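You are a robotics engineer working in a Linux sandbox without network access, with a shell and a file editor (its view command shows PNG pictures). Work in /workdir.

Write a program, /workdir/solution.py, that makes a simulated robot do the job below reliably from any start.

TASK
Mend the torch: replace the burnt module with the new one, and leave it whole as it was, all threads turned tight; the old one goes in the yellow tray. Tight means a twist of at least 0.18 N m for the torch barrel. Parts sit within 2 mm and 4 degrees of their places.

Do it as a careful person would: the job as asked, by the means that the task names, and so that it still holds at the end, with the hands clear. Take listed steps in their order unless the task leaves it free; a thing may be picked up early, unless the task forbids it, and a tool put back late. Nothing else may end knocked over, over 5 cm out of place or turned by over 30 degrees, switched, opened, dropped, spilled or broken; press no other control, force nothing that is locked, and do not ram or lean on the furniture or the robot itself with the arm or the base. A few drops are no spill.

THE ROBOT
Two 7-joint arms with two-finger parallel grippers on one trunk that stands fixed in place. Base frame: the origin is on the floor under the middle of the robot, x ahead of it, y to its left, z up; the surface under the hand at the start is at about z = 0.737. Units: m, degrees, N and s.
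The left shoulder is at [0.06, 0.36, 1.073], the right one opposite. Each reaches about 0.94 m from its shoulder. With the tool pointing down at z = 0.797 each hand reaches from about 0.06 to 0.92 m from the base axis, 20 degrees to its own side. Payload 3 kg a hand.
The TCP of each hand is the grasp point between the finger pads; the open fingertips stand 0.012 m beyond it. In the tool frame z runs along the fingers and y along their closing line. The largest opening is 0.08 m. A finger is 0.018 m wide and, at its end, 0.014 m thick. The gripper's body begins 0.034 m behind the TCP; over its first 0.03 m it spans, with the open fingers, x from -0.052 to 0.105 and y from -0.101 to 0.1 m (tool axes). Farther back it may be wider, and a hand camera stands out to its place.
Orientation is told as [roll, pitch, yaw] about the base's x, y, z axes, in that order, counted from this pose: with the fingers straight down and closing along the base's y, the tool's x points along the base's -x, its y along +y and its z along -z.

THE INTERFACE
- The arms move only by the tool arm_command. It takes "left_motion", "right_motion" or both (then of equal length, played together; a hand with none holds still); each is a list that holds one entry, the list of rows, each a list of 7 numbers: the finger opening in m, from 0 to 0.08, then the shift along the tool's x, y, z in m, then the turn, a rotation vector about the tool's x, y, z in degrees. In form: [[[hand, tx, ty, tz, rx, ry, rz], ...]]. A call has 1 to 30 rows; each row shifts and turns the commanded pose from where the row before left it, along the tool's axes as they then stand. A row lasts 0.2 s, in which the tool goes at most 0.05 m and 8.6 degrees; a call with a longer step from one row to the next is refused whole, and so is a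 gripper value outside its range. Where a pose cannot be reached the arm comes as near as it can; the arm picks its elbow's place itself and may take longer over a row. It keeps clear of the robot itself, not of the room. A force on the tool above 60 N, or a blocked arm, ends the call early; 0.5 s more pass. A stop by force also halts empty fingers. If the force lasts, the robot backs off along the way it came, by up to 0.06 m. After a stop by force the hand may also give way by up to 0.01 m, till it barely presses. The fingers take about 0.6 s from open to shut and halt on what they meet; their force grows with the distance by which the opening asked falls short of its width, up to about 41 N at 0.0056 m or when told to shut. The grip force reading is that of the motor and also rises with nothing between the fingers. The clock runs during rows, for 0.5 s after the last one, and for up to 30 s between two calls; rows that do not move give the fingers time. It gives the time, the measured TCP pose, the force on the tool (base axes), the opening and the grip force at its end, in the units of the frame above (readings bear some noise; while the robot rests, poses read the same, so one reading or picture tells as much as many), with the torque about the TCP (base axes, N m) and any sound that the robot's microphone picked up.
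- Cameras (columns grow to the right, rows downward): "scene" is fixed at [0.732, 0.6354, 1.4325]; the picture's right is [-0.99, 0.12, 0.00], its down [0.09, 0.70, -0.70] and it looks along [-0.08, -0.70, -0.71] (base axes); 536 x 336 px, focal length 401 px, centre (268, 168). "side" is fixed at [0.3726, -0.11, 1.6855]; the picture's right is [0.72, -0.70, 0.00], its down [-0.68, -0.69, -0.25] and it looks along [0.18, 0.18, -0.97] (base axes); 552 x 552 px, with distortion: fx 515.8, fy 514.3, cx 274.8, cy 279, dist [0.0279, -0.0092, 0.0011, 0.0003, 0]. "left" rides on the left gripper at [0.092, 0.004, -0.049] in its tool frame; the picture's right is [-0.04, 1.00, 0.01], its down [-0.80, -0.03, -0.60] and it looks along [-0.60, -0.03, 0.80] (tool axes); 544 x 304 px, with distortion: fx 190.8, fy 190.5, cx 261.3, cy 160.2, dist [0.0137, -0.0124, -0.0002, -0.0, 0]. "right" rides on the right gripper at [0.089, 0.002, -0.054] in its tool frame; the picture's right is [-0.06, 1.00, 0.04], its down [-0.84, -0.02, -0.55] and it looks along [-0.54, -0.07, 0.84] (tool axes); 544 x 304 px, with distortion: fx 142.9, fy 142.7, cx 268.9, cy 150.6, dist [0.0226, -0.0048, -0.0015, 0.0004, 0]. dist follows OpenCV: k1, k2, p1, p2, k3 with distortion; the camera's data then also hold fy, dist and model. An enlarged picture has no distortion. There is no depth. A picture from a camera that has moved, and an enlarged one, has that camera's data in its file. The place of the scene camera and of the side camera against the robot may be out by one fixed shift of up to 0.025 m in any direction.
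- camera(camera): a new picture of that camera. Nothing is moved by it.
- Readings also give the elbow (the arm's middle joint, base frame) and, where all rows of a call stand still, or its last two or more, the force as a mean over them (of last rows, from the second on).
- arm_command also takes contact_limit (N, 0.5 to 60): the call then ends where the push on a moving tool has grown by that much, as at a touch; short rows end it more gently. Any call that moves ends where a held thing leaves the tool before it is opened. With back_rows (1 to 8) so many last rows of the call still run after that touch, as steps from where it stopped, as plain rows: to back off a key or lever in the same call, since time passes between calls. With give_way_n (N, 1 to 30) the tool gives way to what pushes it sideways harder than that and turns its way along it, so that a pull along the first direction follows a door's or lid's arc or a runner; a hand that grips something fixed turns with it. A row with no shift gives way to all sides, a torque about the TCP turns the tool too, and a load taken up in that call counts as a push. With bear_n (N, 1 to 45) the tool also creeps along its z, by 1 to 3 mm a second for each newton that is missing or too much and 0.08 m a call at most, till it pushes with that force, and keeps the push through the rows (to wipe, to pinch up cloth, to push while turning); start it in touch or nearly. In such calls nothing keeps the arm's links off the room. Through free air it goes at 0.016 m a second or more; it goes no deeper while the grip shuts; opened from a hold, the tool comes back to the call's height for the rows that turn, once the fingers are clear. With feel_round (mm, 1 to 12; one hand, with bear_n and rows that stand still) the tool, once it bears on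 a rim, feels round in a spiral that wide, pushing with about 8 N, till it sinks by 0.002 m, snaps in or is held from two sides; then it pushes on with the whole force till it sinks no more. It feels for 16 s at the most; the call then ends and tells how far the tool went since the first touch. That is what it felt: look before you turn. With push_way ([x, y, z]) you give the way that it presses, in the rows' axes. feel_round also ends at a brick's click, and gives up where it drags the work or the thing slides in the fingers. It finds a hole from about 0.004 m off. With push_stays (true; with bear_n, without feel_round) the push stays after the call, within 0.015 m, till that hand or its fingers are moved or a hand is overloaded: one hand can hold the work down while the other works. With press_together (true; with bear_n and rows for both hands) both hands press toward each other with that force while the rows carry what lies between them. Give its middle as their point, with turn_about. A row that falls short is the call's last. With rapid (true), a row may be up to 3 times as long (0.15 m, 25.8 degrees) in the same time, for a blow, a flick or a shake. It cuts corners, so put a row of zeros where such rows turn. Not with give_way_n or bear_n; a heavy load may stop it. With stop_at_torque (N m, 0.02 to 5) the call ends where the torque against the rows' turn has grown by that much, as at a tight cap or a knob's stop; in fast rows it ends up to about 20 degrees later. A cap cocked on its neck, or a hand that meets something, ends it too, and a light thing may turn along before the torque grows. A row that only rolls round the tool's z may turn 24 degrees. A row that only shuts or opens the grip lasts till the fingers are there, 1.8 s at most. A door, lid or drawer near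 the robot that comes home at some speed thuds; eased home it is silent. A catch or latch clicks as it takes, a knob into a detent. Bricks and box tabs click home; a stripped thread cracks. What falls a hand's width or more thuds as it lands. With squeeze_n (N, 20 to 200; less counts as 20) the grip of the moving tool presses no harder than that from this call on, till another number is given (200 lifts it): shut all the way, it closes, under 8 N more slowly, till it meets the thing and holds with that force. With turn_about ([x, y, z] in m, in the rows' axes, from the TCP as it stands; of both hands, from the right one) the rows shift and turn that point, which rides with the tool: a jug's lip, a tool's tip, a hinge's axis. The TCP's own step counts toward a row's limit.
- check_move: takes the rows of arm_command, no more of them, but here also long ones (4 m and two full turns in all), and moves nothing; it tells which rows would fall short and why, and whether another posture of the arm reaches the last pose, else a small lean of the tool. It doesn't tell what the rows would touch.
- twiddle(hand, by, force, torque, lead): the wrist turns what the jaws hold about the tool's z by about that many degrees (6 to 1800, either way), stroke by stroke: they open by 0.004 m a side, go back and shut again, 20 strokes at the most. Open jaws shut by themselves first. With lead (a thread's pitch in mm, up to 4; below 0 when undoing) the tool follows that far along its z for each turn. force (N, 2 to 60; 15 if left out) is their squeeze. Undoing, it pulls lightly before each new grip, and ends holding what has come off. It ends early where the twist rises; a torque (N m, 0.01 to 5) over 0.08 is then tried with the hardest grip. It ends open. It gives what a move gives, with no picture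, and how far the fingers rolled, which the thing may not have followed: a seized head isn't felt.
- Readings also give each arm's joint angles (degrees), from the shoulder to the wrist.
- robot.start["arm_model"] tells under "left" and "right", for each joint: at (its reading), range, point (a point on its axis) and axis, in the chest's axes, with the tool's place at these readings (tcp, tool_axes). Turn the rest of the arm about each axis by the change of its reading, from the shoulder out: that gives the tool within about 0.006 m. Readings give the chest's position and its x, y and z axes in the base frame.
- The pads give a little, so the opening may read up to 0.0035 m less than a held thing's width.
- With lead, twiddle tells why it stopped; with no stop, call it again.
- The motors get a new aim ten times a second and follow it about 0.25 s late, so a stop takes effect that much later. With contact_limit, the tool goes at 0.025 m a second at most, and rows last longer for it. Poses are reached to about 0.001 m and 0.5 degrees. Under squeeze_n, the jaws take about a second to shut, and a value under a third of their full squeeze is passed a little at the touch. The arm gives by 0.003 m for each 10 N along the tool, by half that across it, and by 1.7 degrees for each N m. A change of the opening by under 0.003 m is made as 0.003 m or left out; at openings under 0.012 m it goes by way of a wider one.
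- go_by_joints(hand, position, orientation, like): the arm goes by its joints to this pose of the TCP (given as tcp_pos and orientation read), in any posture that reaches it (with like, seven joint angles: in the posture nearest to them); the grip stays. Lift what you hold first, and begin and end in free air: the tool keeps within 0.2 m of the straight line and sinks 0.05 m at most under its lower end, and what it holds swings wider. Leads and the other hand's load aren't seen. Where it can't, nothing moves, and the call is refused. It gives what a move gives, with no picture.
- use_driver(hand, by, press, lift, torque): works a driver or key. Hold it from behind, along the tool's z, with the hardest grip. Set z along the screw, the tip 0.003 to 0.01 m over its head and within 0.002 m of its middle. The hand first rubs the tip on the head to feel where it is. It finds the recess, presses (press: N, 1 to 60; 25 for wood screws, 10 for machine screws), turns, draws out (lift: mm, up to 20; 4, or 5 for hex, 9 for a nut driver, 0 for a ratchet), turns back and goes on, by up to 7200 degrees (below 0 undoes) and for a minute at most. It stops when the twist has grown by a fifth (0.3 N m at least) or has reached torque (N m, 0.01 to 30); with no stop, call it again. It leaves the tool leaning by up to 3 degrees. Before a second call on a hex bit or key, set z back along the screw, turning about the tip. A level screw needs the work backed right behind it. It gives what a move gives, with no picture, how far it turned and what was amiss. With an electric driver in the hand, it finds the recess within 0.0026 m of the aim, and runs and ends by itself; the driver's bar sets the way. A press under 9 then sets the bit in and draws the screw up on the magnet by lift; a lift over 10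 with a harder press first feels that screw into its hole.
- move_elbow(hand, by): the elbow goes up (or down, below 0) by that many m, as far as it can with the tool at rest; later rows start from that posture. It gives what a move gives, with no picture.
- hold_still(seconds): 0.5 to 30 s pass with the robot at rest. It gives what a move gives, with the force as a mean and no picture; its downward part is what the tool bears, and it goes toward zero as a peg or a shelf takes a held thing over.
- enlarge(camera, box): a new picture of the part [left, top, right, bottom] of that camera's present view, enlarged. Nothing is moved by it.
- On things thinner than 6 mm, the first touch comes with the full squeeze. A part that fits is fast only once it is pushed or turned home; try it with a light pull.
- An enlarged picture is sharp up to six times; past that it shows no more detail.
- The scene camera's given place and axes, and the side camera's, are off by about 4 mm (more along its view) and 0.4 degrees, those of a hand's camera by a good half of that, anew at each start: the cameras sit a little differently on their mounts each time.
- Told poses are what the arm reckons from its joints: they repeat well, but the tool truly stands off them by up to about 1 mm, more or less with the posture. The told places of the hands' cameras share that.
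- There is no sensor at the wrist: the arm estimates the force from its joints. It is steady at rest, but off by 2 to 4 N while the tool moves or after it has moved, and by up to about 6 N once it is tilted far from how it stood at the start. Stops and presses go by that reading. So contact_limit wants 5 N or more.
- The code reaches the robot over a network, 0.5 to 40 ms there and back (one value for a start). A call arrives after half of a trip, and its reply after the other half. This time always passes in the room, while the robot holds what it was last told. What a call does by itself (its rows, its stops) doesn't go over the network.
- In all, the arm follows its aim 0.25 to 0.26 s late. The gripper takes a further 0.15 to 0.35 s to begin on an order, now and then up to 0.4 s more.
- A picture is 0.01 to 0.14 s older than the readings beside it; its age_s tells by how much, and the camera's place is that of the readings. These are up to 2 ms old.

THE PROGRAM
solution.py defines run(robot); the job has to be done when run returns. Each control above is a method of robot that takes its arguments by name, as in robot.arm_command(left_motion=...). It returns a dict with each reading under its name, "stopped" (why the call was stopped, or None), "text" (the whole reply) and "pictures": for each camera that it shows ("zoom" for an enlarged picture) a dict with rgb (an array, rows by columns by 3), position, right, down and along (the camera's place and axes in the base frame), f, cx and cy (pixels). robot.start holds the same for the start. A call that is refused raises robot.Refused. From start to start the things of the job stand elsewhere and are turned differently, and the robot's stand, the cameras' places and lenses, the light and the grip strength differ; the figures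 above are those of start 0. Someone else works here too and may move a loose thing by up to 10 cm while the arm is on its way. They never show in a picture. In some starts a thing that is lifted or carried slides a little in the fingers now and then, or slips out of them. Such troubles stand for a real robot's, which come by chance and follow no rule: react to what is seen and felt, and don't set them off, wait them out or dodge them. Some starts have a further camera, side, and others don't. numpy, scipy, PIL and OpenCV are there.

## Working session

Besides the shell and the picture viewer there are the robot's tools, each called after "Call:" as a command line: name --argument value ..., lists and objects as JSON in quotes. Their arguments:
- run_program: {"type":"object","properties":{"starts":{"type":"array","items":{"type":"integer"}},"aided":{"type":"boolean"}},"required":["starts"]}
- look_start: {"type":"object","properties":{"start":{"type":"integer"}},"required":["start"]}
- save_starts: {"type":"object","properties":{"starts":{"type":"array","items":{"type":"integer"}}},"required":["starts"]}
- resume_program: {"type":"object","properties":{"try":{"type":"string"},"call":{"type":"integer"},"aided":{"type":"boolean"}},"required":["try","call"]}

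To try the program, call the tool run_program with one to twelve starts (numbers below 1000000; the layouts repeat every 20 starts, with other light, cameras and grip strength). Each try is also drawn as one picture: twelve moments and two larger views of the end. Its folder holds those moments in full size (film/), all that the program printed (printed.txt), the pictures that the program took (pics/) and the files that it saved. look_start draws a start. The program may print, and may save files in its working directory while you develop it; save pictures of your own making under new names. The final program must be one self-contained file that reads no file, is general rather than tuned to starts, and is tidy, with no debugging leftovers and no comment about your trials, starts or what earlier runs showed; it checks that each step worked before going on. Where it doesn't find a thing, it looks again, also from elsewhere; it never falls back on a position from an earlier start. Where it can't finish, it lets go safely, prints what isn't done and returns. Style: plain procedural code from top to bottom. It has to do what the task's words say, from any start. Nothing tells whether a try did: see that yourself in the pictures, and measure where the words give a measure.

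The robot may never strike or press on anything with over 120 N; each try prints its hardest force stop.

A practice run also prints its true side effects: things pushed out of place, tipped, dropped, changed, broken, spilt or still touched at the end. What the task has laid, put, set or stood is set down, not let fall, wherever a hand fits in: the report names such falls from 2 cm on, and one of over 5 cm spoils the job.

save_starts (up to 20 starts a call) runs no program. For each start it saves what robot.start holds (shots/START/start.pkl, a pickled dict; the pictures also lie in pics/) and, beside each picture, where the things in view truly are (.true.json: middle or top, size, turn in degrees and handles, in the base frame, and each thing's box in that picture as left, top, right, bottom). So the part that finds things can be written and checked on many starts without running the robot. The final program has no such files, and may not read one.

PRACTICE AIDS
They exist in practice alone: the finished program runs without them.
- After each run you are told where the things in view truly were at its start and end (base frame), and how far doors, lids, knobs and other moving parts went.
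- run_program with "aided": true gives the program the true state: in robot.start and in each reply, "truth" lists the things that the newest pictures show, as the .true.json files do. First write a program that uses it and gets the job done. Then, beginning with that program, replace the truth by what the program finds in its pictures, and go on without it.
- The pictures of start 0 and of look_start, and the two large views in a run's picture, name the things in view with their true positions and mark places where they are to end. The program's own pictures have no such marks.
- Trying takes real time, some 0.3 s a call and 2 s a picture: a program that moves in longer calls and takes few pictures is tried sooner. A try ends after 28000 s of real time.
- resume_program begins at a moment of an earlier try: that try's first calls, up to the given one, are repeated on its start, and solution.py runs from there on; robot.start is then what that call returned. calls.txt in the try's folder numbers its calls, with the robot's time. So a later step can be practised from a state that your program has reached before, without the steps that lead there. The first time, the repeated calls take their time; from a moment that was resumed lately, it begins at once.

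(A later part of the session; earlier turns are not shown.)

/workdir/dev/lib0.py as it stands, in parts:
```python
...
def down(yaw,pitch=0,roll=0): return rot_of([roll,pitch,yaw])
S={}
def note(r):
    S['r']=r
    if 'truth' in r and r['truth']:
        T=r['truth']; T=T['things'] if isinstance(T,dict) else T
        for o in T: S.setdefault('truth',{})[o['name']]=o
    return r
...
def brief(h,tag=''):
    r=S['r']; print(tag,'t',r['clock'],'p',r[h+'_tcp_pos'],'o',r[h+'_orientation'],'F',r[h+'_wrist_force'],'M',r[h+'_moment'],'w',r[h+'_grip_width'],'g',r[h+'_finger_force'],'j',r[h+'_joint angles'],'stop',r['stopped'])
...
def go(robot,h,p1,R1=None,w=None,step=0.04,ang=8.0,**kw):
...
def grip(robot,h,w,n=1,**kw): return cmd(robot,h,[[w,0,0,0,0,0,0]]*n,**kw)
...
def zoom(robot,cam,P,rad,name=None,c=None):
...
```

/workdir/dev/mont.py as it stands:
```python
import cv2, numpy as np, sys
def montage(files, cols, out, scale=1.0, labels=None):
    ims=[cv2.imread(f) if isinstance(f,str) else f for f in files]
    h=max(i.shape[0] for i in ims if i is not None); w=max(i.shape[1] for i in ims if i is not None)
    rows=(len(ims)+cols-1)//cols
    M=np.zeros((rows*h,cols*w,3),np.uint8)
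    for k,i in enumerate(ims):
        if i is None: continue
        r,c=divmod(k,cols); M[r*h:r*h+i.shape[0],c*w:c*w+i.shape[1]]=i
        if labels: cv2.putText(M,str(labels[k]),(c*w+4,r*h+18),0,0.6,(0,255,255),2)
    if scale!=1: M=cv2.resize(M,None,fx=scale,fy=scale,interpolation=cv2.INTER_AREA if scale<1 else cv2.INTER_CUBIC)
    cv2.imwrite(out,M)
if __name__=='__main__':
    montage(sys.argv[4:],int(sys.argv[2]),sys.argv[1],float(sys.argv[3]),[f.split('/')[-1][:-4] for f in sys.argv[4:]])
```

Call:
run_program --starts '[3]' --aided true

```text
start 3: the program crashed; ended at 2 s after 10 calls; force stops 0; side effects: none; picture: runs/002_start3/film.png
truly, at the start (base frame, m): new module middle [0.508, -0.08, 0.748], turned 92.0 degrees; torch reflector middle [0.516, 0.059, 0.809], turned -90.0 degrees; torch lens middle [0.516, 0.059, 0.826], turned -90.0 degrees; torch barrel middle [0.516, 0.059, 0.805], turned -90.0 degrees; burnt module middle [0.516, 0.059, 0.791], turned -90.0 degrees; yellow tray top [0.41, 0.055, 0.738], turned 113.0 degrees; tumbler middle [0.515, 0.282, 0.78], turned -13.0 degrees; tea jar middle [0.752, -0.348, 0.785], turned -133.0 degrees; leaflet middle [0.701, 0.019, 0.867], turned -98.0 degrees; flat brown box lid flap middle [0.504, -0.328, 0.736], turned to 0.0 degrees (shut 90.0, open 0.0); torch case middle [0.516, 0.059, 0.763], turned -90.0 degrees; flat brown box right lid wing middle [0.612, -0.419, 0.736], turned to 0.0 degrees (shut 90.0, open 0.0); flat brown box lid middle [0.504, -0.422, 0.736], turned to 0.0 degrees (shut 90.0, open 0.0); yellow tray middle [0.41, 0.055, 0.744], turned 113.0 degrees; flat brown box left lid wing middle [0.396, -0.418, 0.736], turned to 0.0 degrees (shut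 90.0, open 0.0); flat brown box right back ear middle [0.621, -0.521, 0.736], turned to 0.0 degrees (shut 90.0, open 0.0)
truly, at the end (base frame, m): new module middle [0.508, -0.08, 0.748], turned 92.0 degrees; torch reflector middle [0.516, 0.059, 0.809], turned -90.0 degrees; torch lens middle [0.516, 0.059, 0.826], turned -90.0 degrees; torch barrel middle [0.516, 0.059, 0.805], turned -90.0 degrees; burnt module middle [0.516, 0.059, 0.791], turned -90.0 degrees; yellow tray top [0.41, 0.055, 0.738], turned 113.0 degrees; torch case middle [0.516, 0.059, 0.763], turned -90.0 degrees; yellow tray middle [0.41, 0.055, 0.744], turned 113.0 degrees; leaflet middle [0.701, 0.019, 0.867], turned -98.0 degrees; tumbler middle [0.515, 0.282, 0.78], turned -13.0 degrees; tea jar middle [0.752, -0.348, 0.785], turned -133.0 degrees; flat brown box lid flap middle [0.504, -0.328, 0.736], turned to 0.0 degrees (shut 90.0, open 0.0); flat brown box right lid wing middle [0.612, -0.419, 0.736], turned to 0.0 degrees (shut 90.0, open 0.0); flat brown box lid middle [0.504, -0.422, 0.736], turned to 0.0 degrees (shut 90.0, open 0.0); flat brown box left lid wing middle [0.396, -0.418, 0.736], turned to 0.0 degrees (shut 90.0, open 0.0); flat brown box right back ear middle [0.621, -0.521, 0.736], turned to 0.0 degrees (shut 90.0, open 0.0)
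truly, parts that move: flat brown box lid flap turns from 90 (shut) to 0 (open) degrees: 0 at the start, 0 to 0 on the way, 0 at the end; flat brown box right lid wing turns from 90 (shut) to 0 (open) degrees: 0 at the start, 0 to 0 on the way, 0 at the end; flat brown box lid turns from 90 (shut) to 0 (open) degrees: 0 at the start, 0 to 0 on the way, 0 at the end; flat brown box left lid wing turns from 90 (shut) to 0 (open) degrees: 0 at the start, 0 to 0 on the way, 0 at the end; flat brown box right back ear turns from 90 (shut) to 0 (open) degrees: 0 at the start, 0 to 0 on the way, 0 at the end
 [90.0, 0.0]}]
dict_keys(['stopped', 'text', '3.07 times; it has an f, cx and cy of its own', 'truth', 'pictures']) 3.07 times; it has an f, cx and cy of its own
zoom side_torch [191, 144, 315, 268] {'position': array([ 0.2854, -0.0213,  1.6956]), 'right': array([ 0.2305, -0.9731,  0.    ]), 'down': array([-0.9592, -0.2272, -0.1683]), 'along': array([ 0.1638,  0.0388, -0.9857]), 'f': 3171.0, 'cx': 365.0, 'cy': 587.7, 'age_s': 0.122, 'rgb': (552, 552, 3)}
zoom side_mod [330, 224, 374, 268] {'position': array([ 0.2854, -0.0213,  1.6956]), 'right': array([ 0.2305, -0.9731,  0.    ]), 'down': array([-0.9592, -0.2272, -0.1683]), 'along': array([ 0.1638,  0.0388, -0.9857]), 'f': 8933.7, 'cx': -715.1, 'cy': 653.2, 'age_s': 0.129, 'rgb': (552, 552, 3)}
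clock: 2.2
left_tcp_pos: [0.5157, 0.0587, 0.8847]
left_orientation: [0.1, 0.0, 0.1]
left_wrist_force: [0.1, 0.4, 0.8]
left_moment: [-0.04, -0.17, 0.18]
left_grip_width: 0.0801
left_finger_force: 0.0
left_joint angles: [20.8, 16.4, 12.5, 128.0, -6.1, 36.3, 37.8]
left_elbow: [0.2089, 0.2841, 1.3528]
right_tcp_pos: [0.6078, -0.2432, 1.0568]
right_orientation: [0.0, 0.0, 0.0]
right_wrist_force: [0.3, 0.9, -0.3]
right_moment: [-0.07, -0.08, 0.01]
right_grip_width: 0.0801
right_finger_force: 0.1
right_joint angles: [7.1, 2.9, 4.9, 117.2, -0.3, 60.0, 12.2]
right_elbow: [0.1561, -0.3409, 1.384]
left joints allow a turn about the tool's z of: [280.0, -90.0]
chest position: [0.0002, 0.0003, 1.073]
chest axes: [[1.0, 0.0, 0.0], [0.0, 1.0, -0.0002], [0.0, 0.0002, 1.0]] dict_keys([])
dict_keys(['stopped', 'text', 'taken', 'truth', 'pictures']) taken
zoom l_torch [227, 94, 351, 218] {'position': array([0.4269, 0.0606, 0.9395]), 'right': array([-0.0202,  0.9977, -0.0642]), 'down': array([0.8317, 0.0524, 0.5528]), 'along': array([ 0.555 , -0.0422, -0.8308]), 'f': 414.1, 'cx': 259.7, 'cy': 155.5, 'age_s': 0.11, 'rgb': (307, 544, 3)}
Traceback (most recent call last):
  File "solution.py", line 69, in run
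    r=go(robot,'left',b+[-0.09,0,0.06],down(0,-10)); brief('left')
  File "solution.py", line 25, in go
    p,R=pose(h)
        ~~~~^^^
  File "solution.py", line 14, in pose
    r=S['r']; return np.array(r[h+'_tcp_pos']),rot_of(r[h+'_orientation'])
                              ~^^^^^^^^^^^^^^
KeyError: 'left_tcp_pos'
```

```bash
cd /workdir && sed -i "s/^    S\['r'\]=r$/    if 'clock' in r: S['r']=r/" dev/lib0.py solution.py && ls -R runs | head -40 && cat runs/002_start3/calls.txt && python3 dev/mont.py dev/m.png 2 1.4 runs/002_start3/leaf*.png
```

```text
runs:
002_start3

runs/002_start3:
calls.txt
film
film.png
l_torch.pkl
l_torch.png
leaf0.pkl
leaf0.png
leaf1.pkl
leaf1.png
leaf2.pkl
leaf2.png
leaf3.pkl
leaf3.png
pics
printed.txt
side_mod.pkl
side_mod.png
side_torch.pkl
side_torch.png
solution.py

runs/002_start3/film:
00_0s.png
01_0s.png
02_0s.png
03_0s.png
04_0s.png
05_0s.png
06_2s.png
07_2s.png
08_2s.png
09_2s.png
10_2s.png
11_2s.png

runs/002_start3/pics:
1 0.0 s enlarge
2 0.1 s enlarge
3 0.1 s enlarge
4 0.2 s enlarge
5 0.2 s enlarge
6 0.3 s enlarge
7 2.2 s arm_command
8 2.3 s camera
9 2.3 s camera
10 2.3 s enlarge
```

View /workdir/dev/m.png

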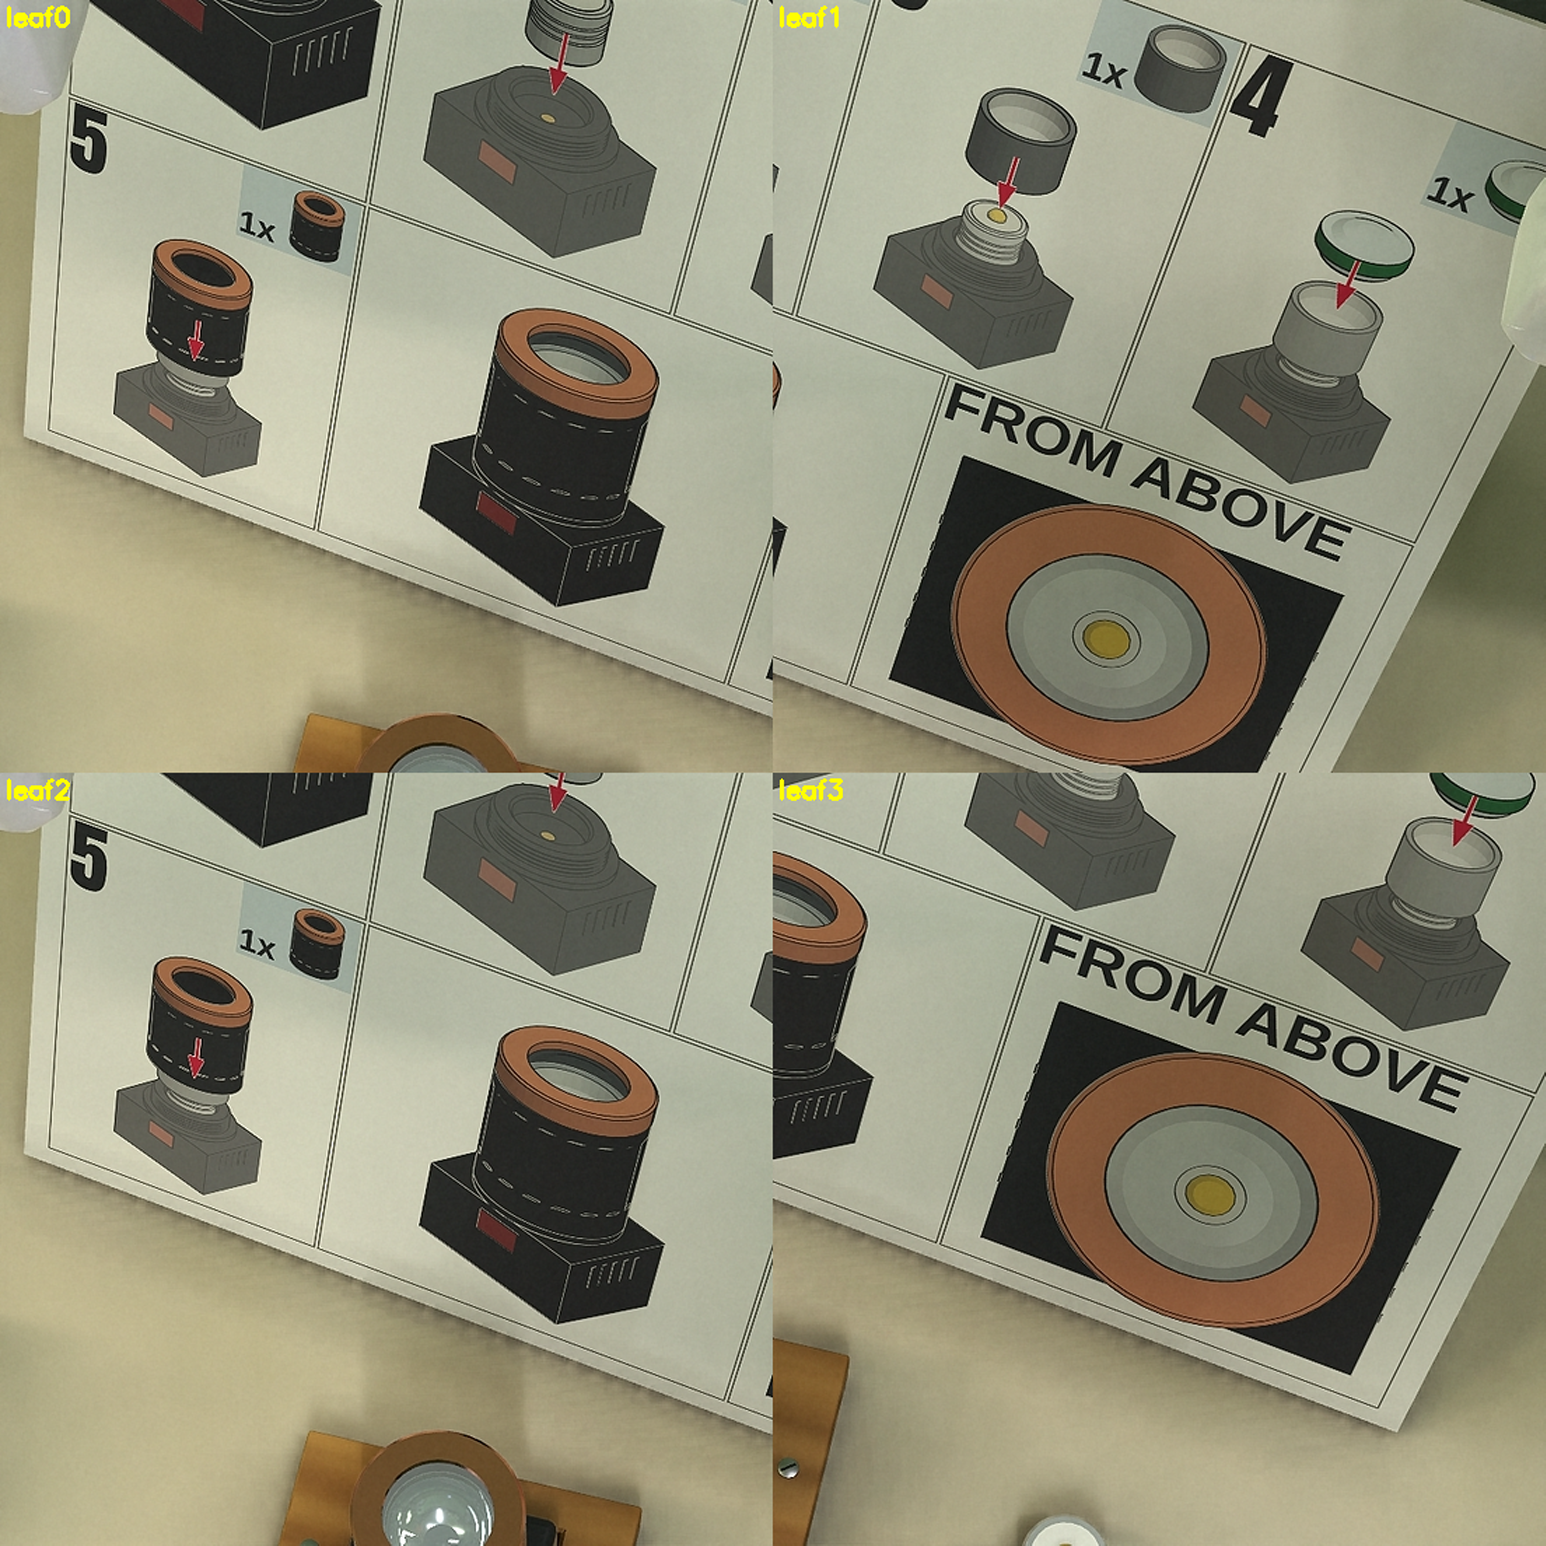

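Call:
run_program --starts '[3]' --aided true

```text
start 3: the program ran to its end; ended at 6 s after 17 calls; force stops 0; side effects: none; picture: runs/003_start3/film.png
truly, at the start (base frame, m): new module middle [0.508, -0.08, 0.748], turned 92.0 degrees; torch reflector middle [0.516, 0.059, 0.809], turned -90.0 degrees; torch lens middle [0.516, 0.059, 0.826], turned -90.0 degrees; torch barrel middle [0.516, 0.059, 0.805], turned -90.0 degrees; burnt module middle [0.516, 0.059, 0.791], turned -90.0 degrees; yellow tray top [0.41, 0.055, 0.738], turned 113.0 degrees; tumbler middle [0.515, 0.282, 0.78], turned -13.0 degrees; tea jar middle [0.752, -0.348, 0.785], turned -133.0 degrees; leaflet middle [0.701, 0.019, 0.867], turned -98.0 degrees; flat brown box lid flap middle [0.504, -0.328, 0.736], turned to 0.0 degrees (shut 90.0, open 0.0); torch case middle [0.516, 0.059, 0.763], turned -90.0 degrees; flat brown box right lid wing middle [0.612, -0.419, 0.736], turned to 0.0 degrees (shut 90.0, open 0.0); flat brown box lid middle [0.504, -0.422, 0.736], turned to 0.0 degrees (shut 90.0, open 0.0); yellow tray middle [0.41, 0.055, 0.744], turned 113.0 degrees; flat brown box left lid wing middle [0.396, -0.418, 0.736], turned to 0.0 degrees (shut 90.0, open 0.0); flat brown box right back ear middle [0.621, -0.521, 0.736], turned to 0.0 degrees (shut 90.0, open 0.0)
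truly, at the end (base frame, m): new module middle [0.508, -0.08, 0.748], turned 92.0 degrees; torch reflector middle [0.516, 0.059, 0.809], turned -90.0 degrees; torch lens middle [0.516, 0.059, 0.826], turned -90.0 degrees; torch barrel middle [0.516, 0.059, 0.805], turned -90.0 degrees; burnt module middle [0.516, 0.059, 0.791], turned -90.0 degrees; yellow tray top [0.41, 0.055, 0.738], turned 113.0 degrees; torch case middle [0.516, 0.059, 0.763], turned -90.0 degrees; yellow tray middle [0.41, 0.055, 0.744], turned 113.0 degrees; leaflet middle [0.701, 0.019, 0.867], turned -98.0 degrees; flat brown box lid flap middle [0.504, -0.328, 0.736], turned to 0.0 degrees (shut 90.0, open 0.0); tea jar middle [0.752, -0.348, 0.785], turned -133.0 degrees; flat brown box lid middle [0.504, -0.422, 0.736], turned to 0.0 degrees (shut 90.0, open 0.0); flat brown box right lid wing middle [0.612, -0.419, 0.736], turned to 0.0 degrees (shut 90.0, open 0.0); flat brown box left lid wing middle [0.396, -0.418, 0.736], turned to 0.0 degrees (shut 90.0, open 0.0); tumbler middle [0.515, 0.282, 0.78], turned -13.0 degrees; flat brown box right back ear middle [0.621, -0.521, 0.736], turned to 0.0 degrees (shut 90.0, open 0.0)
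truly, parts that move: flat brown box lid flap turns from 90 (shut) to 0 (open) degrees: 0 at the start, 0 to 0 on the way, 0 at the end; flat brown box right lid wing turns from 90 (shut) to 0 (open) degrees: 0 at the start, 0 to 0 on the way, 0 at the end; flat brown box lid turns from 90 (shut) to 0 (open) degrees: 0 at the start, 0 to 0 on the way, 0 at the end; flat brown box left lid wing turns from 90 (shut) to 0 (open) degrees: 0 at the start, 0 to 0 on the way, 0 at the end; flat brown box right back ear turns from 90 (shut) to 0 (open) degrees: 0 at the start, 0 to 0 on the way, 0 at the end
mod [330, 224, 374, 268] {'position': array([ 0.2854, -0.0213,  1.6956]), 'right': array([ 0.2305, -0.9731,  0.    ]), 'down': array([-0.9592, -0.2272, -0.1683]), 'along': array([ 0.1638,  0.0388, -0.9857]), 'f': 8933.7, 'cx': -715.1, 'cy': 653.2, 'age_s': 0.105, 'rgb': (552, 552, 3)}
clock: 2.2
left_tcp_pos: [0.5153, 0.0591, 0.8848]
left_orientation: [0.1, 0.0, 0.1]
left_wrist_force: [-0.1, 0.2, 1.1]
left_moment: [0.01, -0.21, 0.17]
left_grip_width: 0.0801
left_finger_force: 0.0
left_joint angles: [20.8, 16.3, 12.5, 128.1, -6.1, 36.2, 37.8]
left_elbow: [0.2089, 0.2841, 1.3538]
right_tcp_pos: [0.6078, -0.2432, 1.0568]
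right_orientation: [0.0, 0.0, 0.0]
right_wrist_force: [0.2, 0.6, 0.3]
right_moment: [-0.03, -0.12, 0.08]
right_grip_width: 0.0801
right_finger_force: 0.1
right_joint angles: [7.1, 2.9, 5.0, 117.2, -0.3, 60.0, 12.2]
right_elbow: [0.1561, -0.3409, 1.384]
left joints allow a turn about the tool's z of: [280.0, -90.0]
chest position: [0.0001, 0.0003, 1.073]
chest axes: [[1.0, 0.0, 0.0001], [0.0, 1.0, -0.0002], [-0.0001, 0.0002, 1.0]] dict_keys([])
dict_keys(['stopped', 'text', 'taken', 'truth', 'pictures']) taken
zoom l_torch [226, 94, 350, 218] {'position': array([0.4267, 0.0612, 0.9394]), 'right': array([-0.0203,  0.9977, -0.0644]), 'down': array([0.8315, 0.0527, 0.553 ]), 'along': array([ 0.5552, -0.0423, -0.8307]), 'f': 414.1, 'cx': 262.1, 'cy': 155.5, 'age_s': 0.12, 'rgb': (307, 544, 3)}
 t 3.5 p [0.4264, 0.0586, 0.8655] o [-0.2, -10.2, 0.0] F [1.1, 0.5, -1.0] M [-0.01, 0.1, 0.16] w 0.0801 g 0.1 j [29.6, 8.3, 8.4, 146.8, -23.7, 18.3, 60.0] stop None
zoom l_torch2 [233, 143, 342, 252] {'position': array([0.3298, 0.0615, 0.9033]), 'right': array([-0.0069,  0.9974, -0.0715]), 'down': array([0.7214, 0.0545, 0.6903]), 'along': array([ 0.6925, -0.0468, -0.7199]), 'f': 472.2, 'cx': 262.3, 'cy': 38.8, 'age_s': 0.114, 'rgb': (307, 544, 3)}
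 t 5.1 p [0.5079, -0.0798, 0.8972] o [0.3, 0.4, -0.1] F [-0.6, 1.0, 0.0] M [-0.13, -0.15, 0.06] w 0.0801 g 0.1 j [30.5, 27.0, 14.9, 109.1, -9.4, 45.6, 50.4] stop None
 t 6.0 p [0.5089, -0.0801, 0.8178] o [-0.2, 0.1, -0.1] F [0.7, -0.1, 0.4] M [0.01, 0.05, 0.12] w 0.0801 g 0.1 j [31.9, 35.5, 12.8, 109.0, -12.0, 36.7, 52.0] stop None
zoom l_mod [255, 128, 321, 194] {'position': array([ 0.4206, -0.0771,  0.8721]), 'right': array([-0.0188,  0.9974, -0.0696]), 'down': array([0.8323, 0.0543, 0.5516]), 'along': array([ 0.5539, -0.0475, -0.8312]), 'f': 777.4, 'cx': 253.6, 'cy': 134.1, 'age_s': 0.132, 'rgb': (307, 544, 3)}
```

```bash
cd /workdir && d=runs/003_start3; python3 dev/mont.py dev/m.png 3 1.0 $d/side_torch.png $d/side_mod.png $d/l_torch.png $d/l_torch2.png $d/l_mod.png; ls $d/pics; grep -h leaflet -o -E '"name": "leaflet"[^}]*' shots/*/pics/*.true.json 2>/dev/null| cut -c1-150 | sort -u | head -30
```

```text
000_left.json
000_left.png
000_right.json
000_right.png
000_scene.json
000_scene.png
000_side.json
000_side.png
001_zoom.json
001_zoom.png
002_zoom.json
002_zoom.png
003_zoom.json
003_zoom.png
004_zoom.json
004_zoom.png
005_zoom.json
005_zoom.png
006_zoom.json
006_zoom.png
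008_left.json
008_left.png
009_left.json
009_left.png
010_zoom.json
010_zoom.png
012_left.json
012_left.png
013_zoom.json
013_zoom.png
017_left.json
017_left.png
018_zoom.json
018_zoom.png
leaflet
```

View /workdir/dev/m.png

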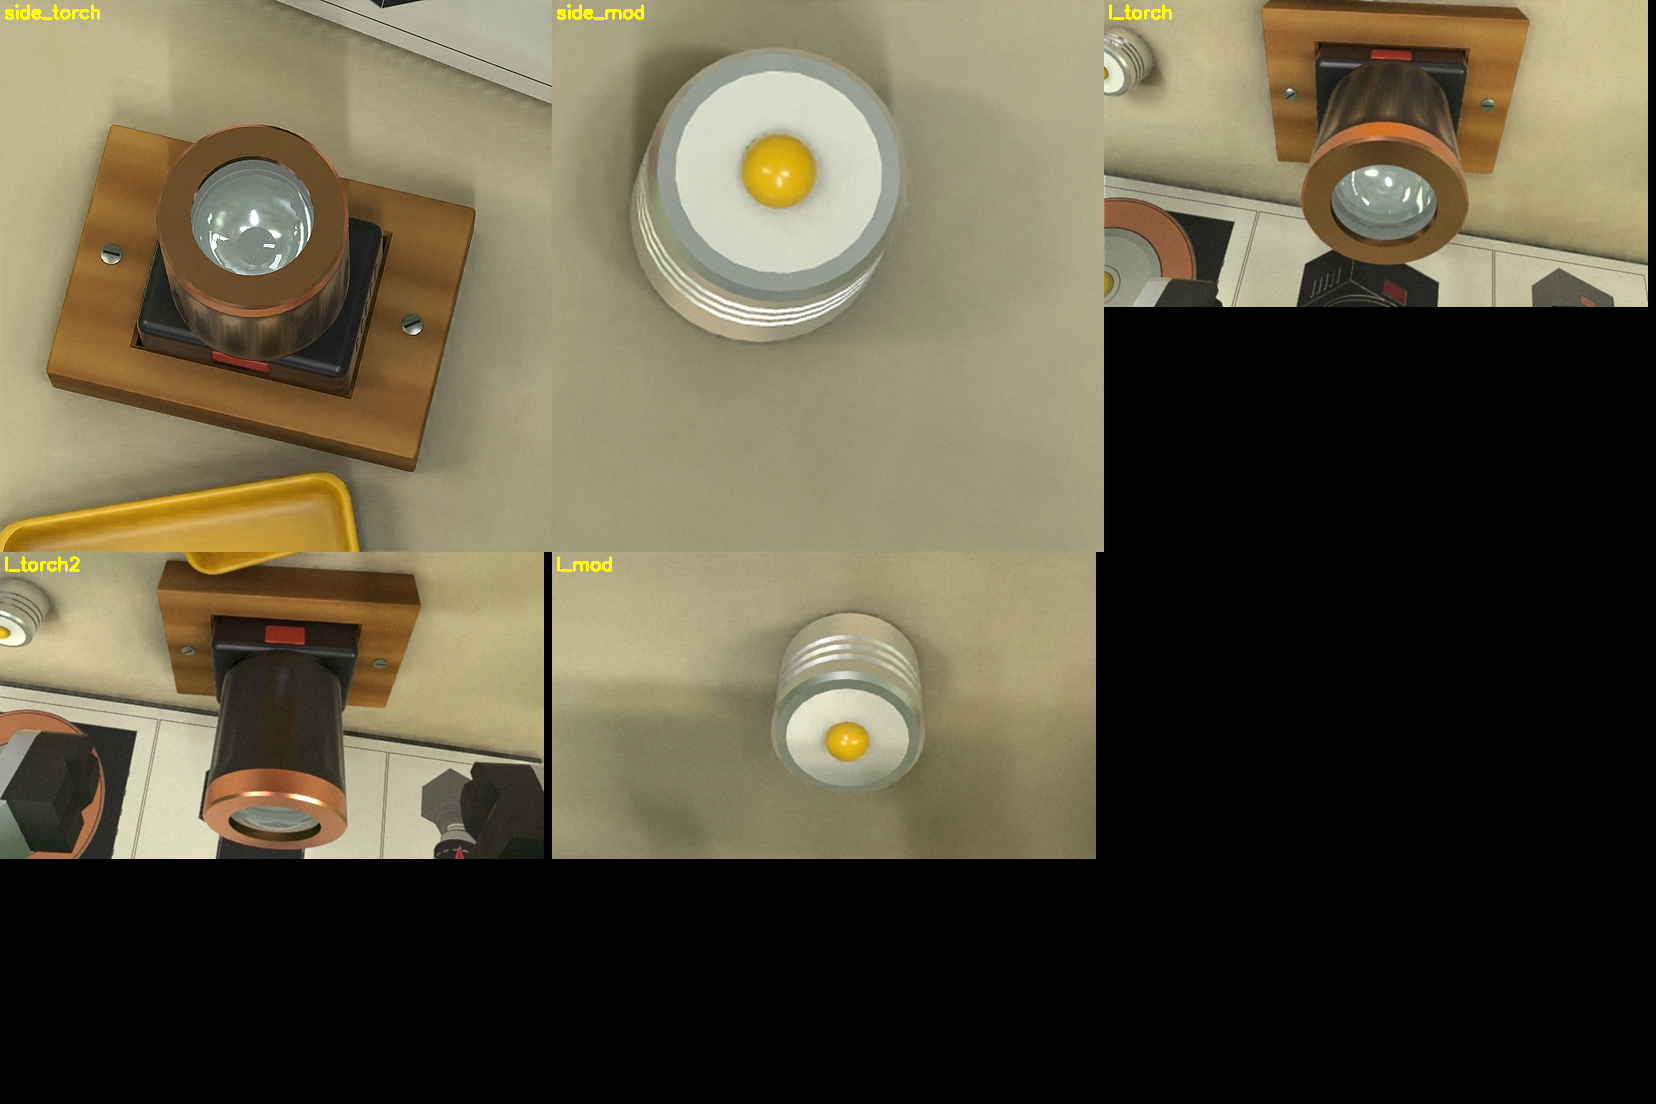

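View /workdir/runs/003_start3/film.png

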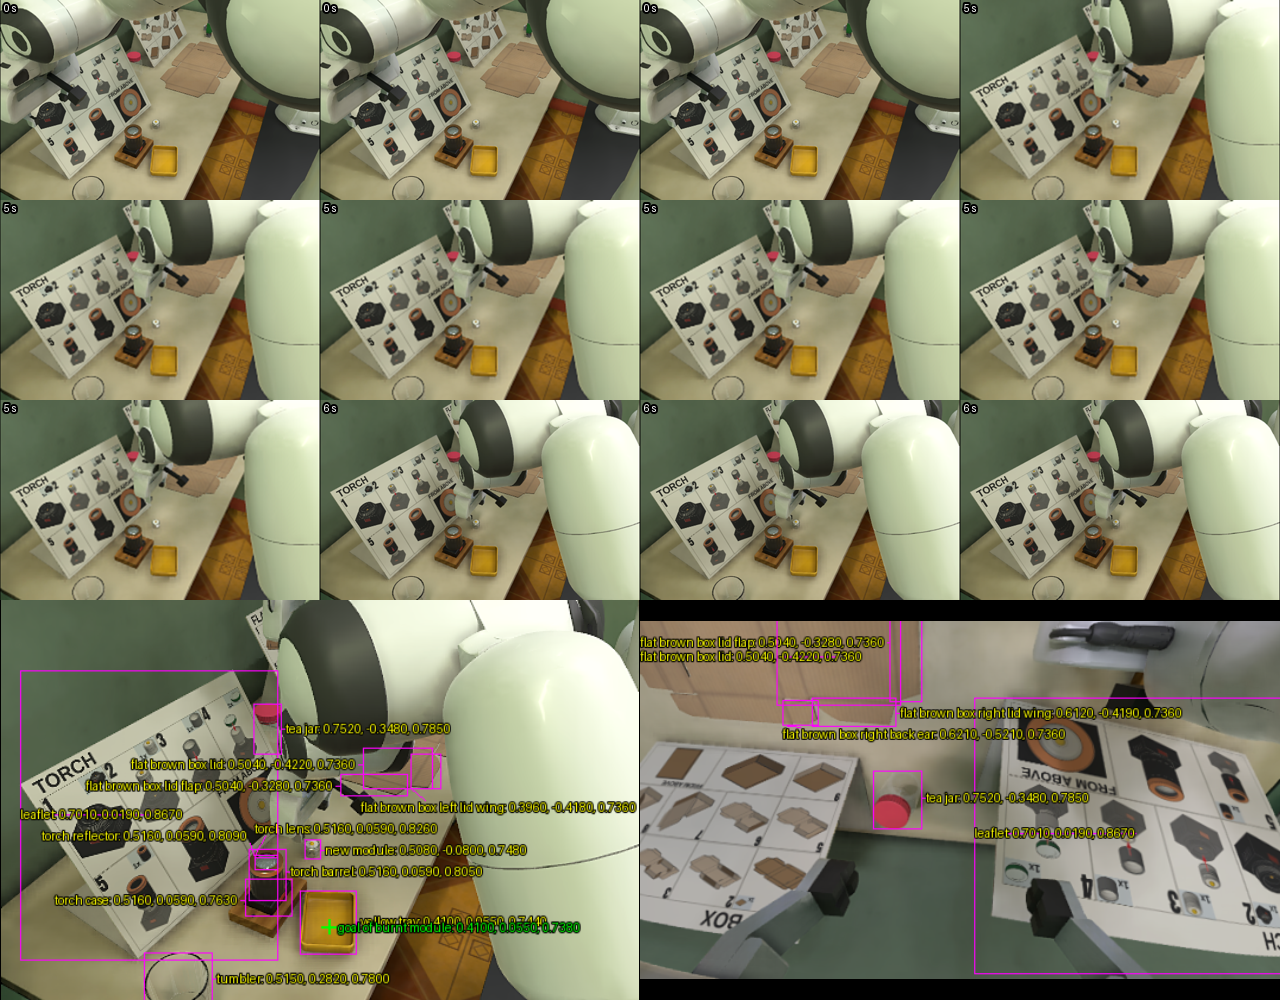

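```bash
cd /workdir && cat > dev/truth.py <<'E'
import pickle,json,glob
def truth(i):
    seen={}
    for f in sorted(glob.glob(f'/workdir/shots/{i}/pics/*.true.json')):
        for o in json.load(open(f))['things']:
            seen.setdefault(o['name'],{}).update(o)
    return seen
def start(i): return pickle.load(open(f'/workdir/shots/{i}/start.pkl','rb'))
E
python3 -c "
import sys; sys.path.insert(0,'dev')
from truth import *
import numpy as np
for i in range(20):
    T=truth(i); b=np.array(T['torch barrel']['centre'])
    print(i,b[:2],'mod',np.round(T['new module']['centre']-b,3)[:2],'tray',np.round(T['yellow tray']['top']-b,3)[:2],[(n,np.round(o['centre']-b,3)[:2].tolist(),o['size'],o['yaw'],o['tilt']) for n,o in T.items() if n in('leaflet','tumbler','tea jar','plastic cup','green tea tin','green vacuum flask')])
"
cat dev/lib0.py - > solution.py <<'E'
def show(tag):
    print(tag,{n:(o.get('centre'),o.get('yaw'),o.get('tilt'),o.get('foot_top_z')) for n,o in S['truth'].items() if 'torch' in n or 'module' in n})
def run(robot):
    note(robot.start)
    T=S['truth']; b=np.array(T['torch barrel']['centre']); top=T['torch barrel']['foot_top_z'][1]
    go(robot,'right',[b[0]-0.02,b[1]-0.22,1.0],down(90,-0)); brief('right')
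    go(robot,'right',[b[0]-0.02,b[1]-0.20,0.80],down(90,-25)); brief('right')
    zoom(robot,'right',b,0.07,'r0')
    go(robot,'left',[b[0],b[1],top+0.04],down(0)); brief('left')
    go(robot,'left',[b[0],b[1],top-0.018],down(0),step=0.02); brief('left')
    go(robot,'left',[b[0],b[1],top-0.018],down(0),step=0.02); brief('left')
    zoom(robot,'left',b,0.06,'l0')
    r=grip(robot,'left',0.0,squeeze_n=30); brief('left')
    zoom(robot,'left',b,0.06,'l1'); zoom(robot,'right',b,0.07,'r1'); show('grip')
    for k in range(4):
        r=note(robot.twiddle(hand='left',by=-360,force=30,lead=-2,torque=1.0)); print(r['text']); print([k for k in r if k not in robot.start])
        zoom(robot,'right',b,0.07,f'r2{k}'); show('tw')
        if r['left_grip_width']<0.056: break
E
```

```text
0 [0.627 0.13 ] mod [-0.098 -0.283] tray [ 0.009 -0.183] [('tumbler', [-0.074, 0.141], [0.08, 0.078, 0.092], 91.0, 0), ('tea jar', [0.025, 0.398], [0.072, 0.072, 0.101], -178.0, 0)]
1 [0.436 0.067] mod [ 0.059 -0.145] tray [-0.105 -0.017] []
2 [0.555 0.093] mod [-0.093 -0.287] tray [-0.122 -0.032] [('plastic cup', [0.082, 0.207], [0.08, 0.078, 0.13], 115.0, 0), ('tea jar', [-0.06, 0.201], [0.072, 0.072, 0.101], 145.0, 0)]
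3 [0.516 0.059] mod [-0.008 -0.139] tray [-0.106 -0.004] [('tumbler', [-0.001, 0.223], [0.08, 0.078, 0.092], -13.0, 0), ('tea jar', [0.236, -0.407], [0.072, 0.072, 0.101], -133.0, 0), ('leaflet', [0.185, -0.04], [0.42, 0.193, 0.265], -98.0, 0)]
4 [0.463 0.007] mod [-0.073 -0.243] tray [-0.109 -0.08 ] [('leaflet', [0.173, -0.046], [0.42, 0.193, 0.265], -96.0, 0), ('tea jar', [0.273, -0.401], [0.072, 0.072, 0.101], -27.0, 0), ('tumbler', [0.099, 0.348], [0.08, 0.078, 0.092], -140.0, 0)]
5 [0.493 0.186] mod [-0.105 -0.045] tray [-0.001 -0.198] [('tumbler', [-0.077, 0.22], [0.08, 0.078, 0.092], -42.0, 0)]
6 [0.519 0.051] mod [-0.049 -0.098] tray [-0.117 -0.175] [('tumbler', [0.075, -0.297], [0.08, 0.078, 0.092], -55.0, 0), ('leaflet', [0.225, -0.025], [0.42, 0.193, 0.265], -72.0, 0)]
7 [0.684 0.091] mod [-0.04  -0.198] tray [-0.13  -0.184] [('tumbler', [-0.126, 0.086], [0.08, 0.078, 0.092], 6.0, 0)]
8 [0.442 0.073] mod [-0.011 -0.09 ] tray [-0.115 -0.144] [('tumbler', [0.17, -0.357], [0.08, 0.078, 0.092], -13.0, 0), ('leaflet', [0.267, -0.031], [0.42, 0.193, 0.265], -92.0, 0)]
9 [0.583 0.087] mod [-0.09  -0.074] tray [-0.018 -0.182] [('tumbler', [0.149, -0.327], [0.08, 0.078, 0.092], -34.0, 0)]
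10 [0.505 0.154] mod [ 0.062 -0.14 ] tray [-0.102 -0.104] [('tumbler', [-0.03, 0.193], [0.08, 0.078, 0.092], -75.0, 0), ('tea jar', [0.071, -0.306], [0.072, 0.072, 0.101], -15.0, 0), ('leaflet', [0.232, -0.077], [0.42, 0.193, 0.265], -76.0, 0)]
11 [0.516 0.079] mod [-0.052 -0.076] tray [-0.135 -0.121] [('leaflet', [0.184, 0.04], [0.42, 0.193, 0.265], -88.0, 0)]
12 [0.445 0.007] mod [-0.157  0.052] tray [ 0.047 -0.109] [('green tea tin', [0.301, 0.372], [0.074, 0.074, 0.109], 143.0, 0), ('leaflet', [0.23, -0.023], [0.42, 0.193, 0.265], -93.0, 0)]
13 [0.44  0.043] mod [-0.124 -0.152] tray [ 0.002 -0.168] [('leaflet', [0.257, -0.042], [0.42, 0.193, 0.265], -100.0, 0)]
14 [0.534 0.093] mod [ 0.018 -0.185] tray [-0.054 -0.177] [('green tea tin', [0.022, 0.16], [0.074, 0.074, 0.109], -172.0, 0)]
15 [0.51  0.138] mod [0.028 0.11 ] tray [-0.124 -0.195] []
16 [0.442 0.077] mod [-0.098 -0.144] tray [ 0.04 -0.1 ] [('tea jar', [0.063, 0.208], [0.072, 0.072, 0.101], -177.0, 0), ('leaflet', [0.246, -0.081], [0.42, 0.193, 0.265], -96.0, 0)]
17 [0.448 0.061] mod [0.016 0.09 ] tray [-0.03  -0.208] [('tea jar', [0.18, -0.307], [0.072, 0.072, 0.101], -93.0, 0), ('leaflet', [0.239, 0.061], [0.42, 0.193, 0.265], -75.0, 0), ('green vacuum flask', [0.016, 0.394], [0.115, 0.112, 0.23], -142.0, 0)]
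18 [0.474 0.114] mod [-0.114 -0.103] tray [-0.012 -0.148] [('leaflet', [0.214, -0.034], [0.42, 0.193, 0.265], -99.0, 0)]
19 [0.505 0.113] mod [ 0.058 -0.012] tray [-0.141 -0.05 ] [('tumbler', [0.081, 0.391], [0.08, 0.078, 0.092], 122.0, 0)]
```

Call:
run_program --starts '[3]' --aided true

```text
start 3: the program ran to its end; ended at 115 s after 23 calls; force stops 0; side effects: hl barrel is still touched; picture: runs/004_start3/film.png
truly, at the start (base frame, m): new module middle [0.508, -0.08, 0.748], turned 92.0 degrees; torch reflector middle [0.516, 0.059, 0.809], turned -90.0 degrees; torch lens middle [0.516, 0.059, 0.826], turned -90.0 degrees; torch barrel middle [0.516, 0.059, 0.805], turned -90.0 degrees; burnt module middle [0.516, 0.059, 0.791], turned -90.0 degrees; yellow tray top [0.41, 0.055, 0.738], turned 113.0 degrees; tumbler middle [0.515, 0.282, 0.78], turned -13.0 degrees; tea jar middle [0.752, -0.348, 0.785], turned -133.0 degrees; leaflet middle [0.701, 0.019, 0.867], turned -98.0 degrees; flat brown box lid flap middle [0.504, -0.328, 0.736], turned to 0.0 degrees (shut 90.0, open 0.0); torch case middle [0.516, 0.059, 0.763], turned -90.0 degrees; flat brown box right lid wing middle [0.612, -0.419, 0.736], turned to 0.0 degrees (shut 90.0, open 0.0); flat brown box lid middle [0.504, -0.422, 0.736], turned to 0.0 degrees (shut 90.0, open 0.0); yellow tray middle [0.41, 0.055, 0.744], turned 113.0 degrees; flat brown box left lid wing middle [0.396, -0.418, 0.736], turned to 0.0 degrees (shut 90.0, open 0.0); flat brown box right back ear middle [0.621, -0.521, 0.736], turned to 0.0 degrees (shut 90.0, open 0.0)
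truly, at the end (base frame, m): new module middle [0.508, -0.08, 0.748], turned 92.0 degrees; torch reflector middle [0.516, 0.06, 0.809], turned -89.0 degrees; torch lens middle [0.516, 0.061, 0.826], turned -89.0 degrees; torch barrel middle [0.516, 0.059, 0.816], turned -93.0 degrees; burnt module middle [0.516, 0.06, 0.791], turned -90.0 degrees; yellow tray top [0.41, 0.055, 0.738], turned 113.0 degrees; torch case middle [0.516, 0.059, 0.763], turned -90.0 degrees; yellow tray middle [0.41, 0.055, 0.744], turned 113.0 degrees; leaflet middle [0.701, 0.019, 0.867], turned -98.0 degrees; flat brown box lid flap middle [0.504, -0.328, 0.736], turned to 0.0 degrees (shut 90.0, open 0.0); tumbler middle [0.515, 0.282, 0.78], turned -13.0 degrees; flat brown box lid middle [0.504, -0.422, 0.736], turned to 0.0 degrees (shut 90.0, open 0.0); flat brown box left lid wing middle [0.396, -0.418, 0.736], turned to 0.0 degrees (shut 90.0, open 0.0); tea jar middle [0.752, -0.348, 0.785], turned -133.0 degrees; red lock peg middle [0.443, 0.426, 0.755], turned -90.0 degrees; flat brown box back wall middle [0.504, -0.52, 0.736], turned to -0.0 degrees (shut 90.0, open 0.0)
truly, parts that move: flat brown box lid flap turns from 90 (shut) to 0 (open) degrees: 0 at the start, 0 to 0 on the way, 0 at the end; flat brown box right lid wing turns from 90 (shut) to 0 (open) degrees: 0 at the start, 0 to 0 on the way, 0 at the end; flat brown box lid turns from 90 (shut) to 0 (open) degrees: 0 at the start, 0 to 0 on the way, 0 at the end; flat brown box left lid wing turns from 90 (shut) to 0 (open) degrees: 0 at the start, 0 to 0 on the way, 0 at the end; flat brown box right back ear turns from 90 (shut) to 0 (open) degrees: 0 at the start, 0 to 0 on the way, 0 at the end; flat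 brown box back wall turns from 90 (shut) to 0 (open) degrees: -0 at the start, -0 to -0 on the way, -0 at the end; wire turns from 0 (shut) to 80 (open) degrees: -0 at the start, -0 to -0 on the way, -0 at the end
es: [5.4, 22.2, 20.5, 138.9, 57.9, 18.0, -121.5]
right_elbow: [0.2472, -0.3129, 1.3361]
chest position: [0.0002, 0.0001, 1.073]
chest axes: [[1.0, 0.0, 0.0], [0.0, 1.0, 0.0], [0.0, 0.0, 1.0]]
fingers rolled: -360.0
strokes: 4
['left_mean force', 'right_mean force', 'fingers rolled', 'strokes']
zoom r21 [193, 202, 290, 300] {'position': array([ 0.4917, -0.2376,  0.8081]), 'right': array([-0.996 , -0.0195, -0.0873]), 'down': array([-0.0852,  0.5033,  0.8599]), 'along': array([ 0.0271,  0.8639, -0.503 ]), 'f': 557.7, 'cx': 338.5, 'cy': -157.9, 'age_s': 0.103, 'rgb': (307, 544, 3)}
tw {'new module': ([0.508, -0.08, 0.748], 92.0, 0, [0.734, 0.761]), 'torch reflector': ([0.516, 0.06, 0.809], -89.0, 0, [0.796, 0.823]), 'torch lens': ([0.516, 0.061, 0.826], -89.0, 0, [0.817, 0.835]), 'torch barrel': ([0.516, 0.059, 0.809], -92.0, 0, [0.78, 0.839]), 'burnt module': ([0.516, 0.06, 0.791], -89.0, 0, [0.778, 0.805]), 'torch case': ([0.516, 0.059, 0.763], -90.0, 0, [0.74, 0.785])}
clock: 115.0
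left_tcp_pos: [0.5163, 0.0595, 0.8294]
left_orientation: [-0.7, 0.3, 0.4]
left_wrist_force: [-0.3, -0.4, -0.8]
left_moment: [0.07, -0.05, 0.09]
left_grip_width: 0.0538
left_finger_force: 27.4
left_joint angles: [36.8, 23.0, -3.3, 127.9, 4.3, 29.1, 30.4]
left_elbow: [0.2221, 0.2441, 1.3319]
right_tcp_pos: [0.4954, -0.1402, 0.8004]
right_orientation: [0.0, -25.0, 90.1]
right_wrist_force: [0.1, 0.9, 1.7]
right_moment: [-0.07, -0.22, 0.07]
right_grip_width: 0.0801
right_finger_force: 0.1
right_joint angles: [5.4, 22.2, 20.6, 138.9, 57.9, 18.0, -121.5]
right_elbow: [0.2472, -0.3129, 1.3361]
chest position: [0.0002, 0.0001, 1.073]
chest axes: [[1.0, 0.0, 0.0], [0.0, 1.0, 0.0], [0.0, 0.0, 1.0]]
fingers rolled: -360.0
strokes: 4
stopped: it has come off its thread and is still held
['fingers rolled', 'strokes']
zoom r22 [193, 202, 290, 300] {'position': array([ 0.4917, -0.2376,  0.8081]), 'right': array([-0.996 , -0.0195, -0.0873]), 'down': array([-0.0852,  0.5033,  0.8599]), 'along': array([ 0.0271,  0.8639, -0.503 ]), 'f': 557.7, 'cx': 338.5, 'cy': -157.9, 'age_s': 0.131, 'rgb': (307, 544, 3)}
tw {'new module': ([0.508, -0.08, 0.748], 92.0, 0, [0.734, 0.761]), 'torch reflector': ([0.516, 0.06, 0.809], -89.0, 0, [0.796, 0.823]), 'torch lens': ([0.516, 0.061, 0.826], -89.0, 0, [0.817, 0.835]), 'torch barrel': ([0.516, 0.059, 0.816], -93.0, 0, [0.786, 0.845]), 'burnt module': ([0.516, 0.06, 0.791], -90.0, 0, [0.778, 0.805]), 'torch case': ([0.516, 0.059, 0.763], -90.0, 0, [0.74, 0.785])}
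```

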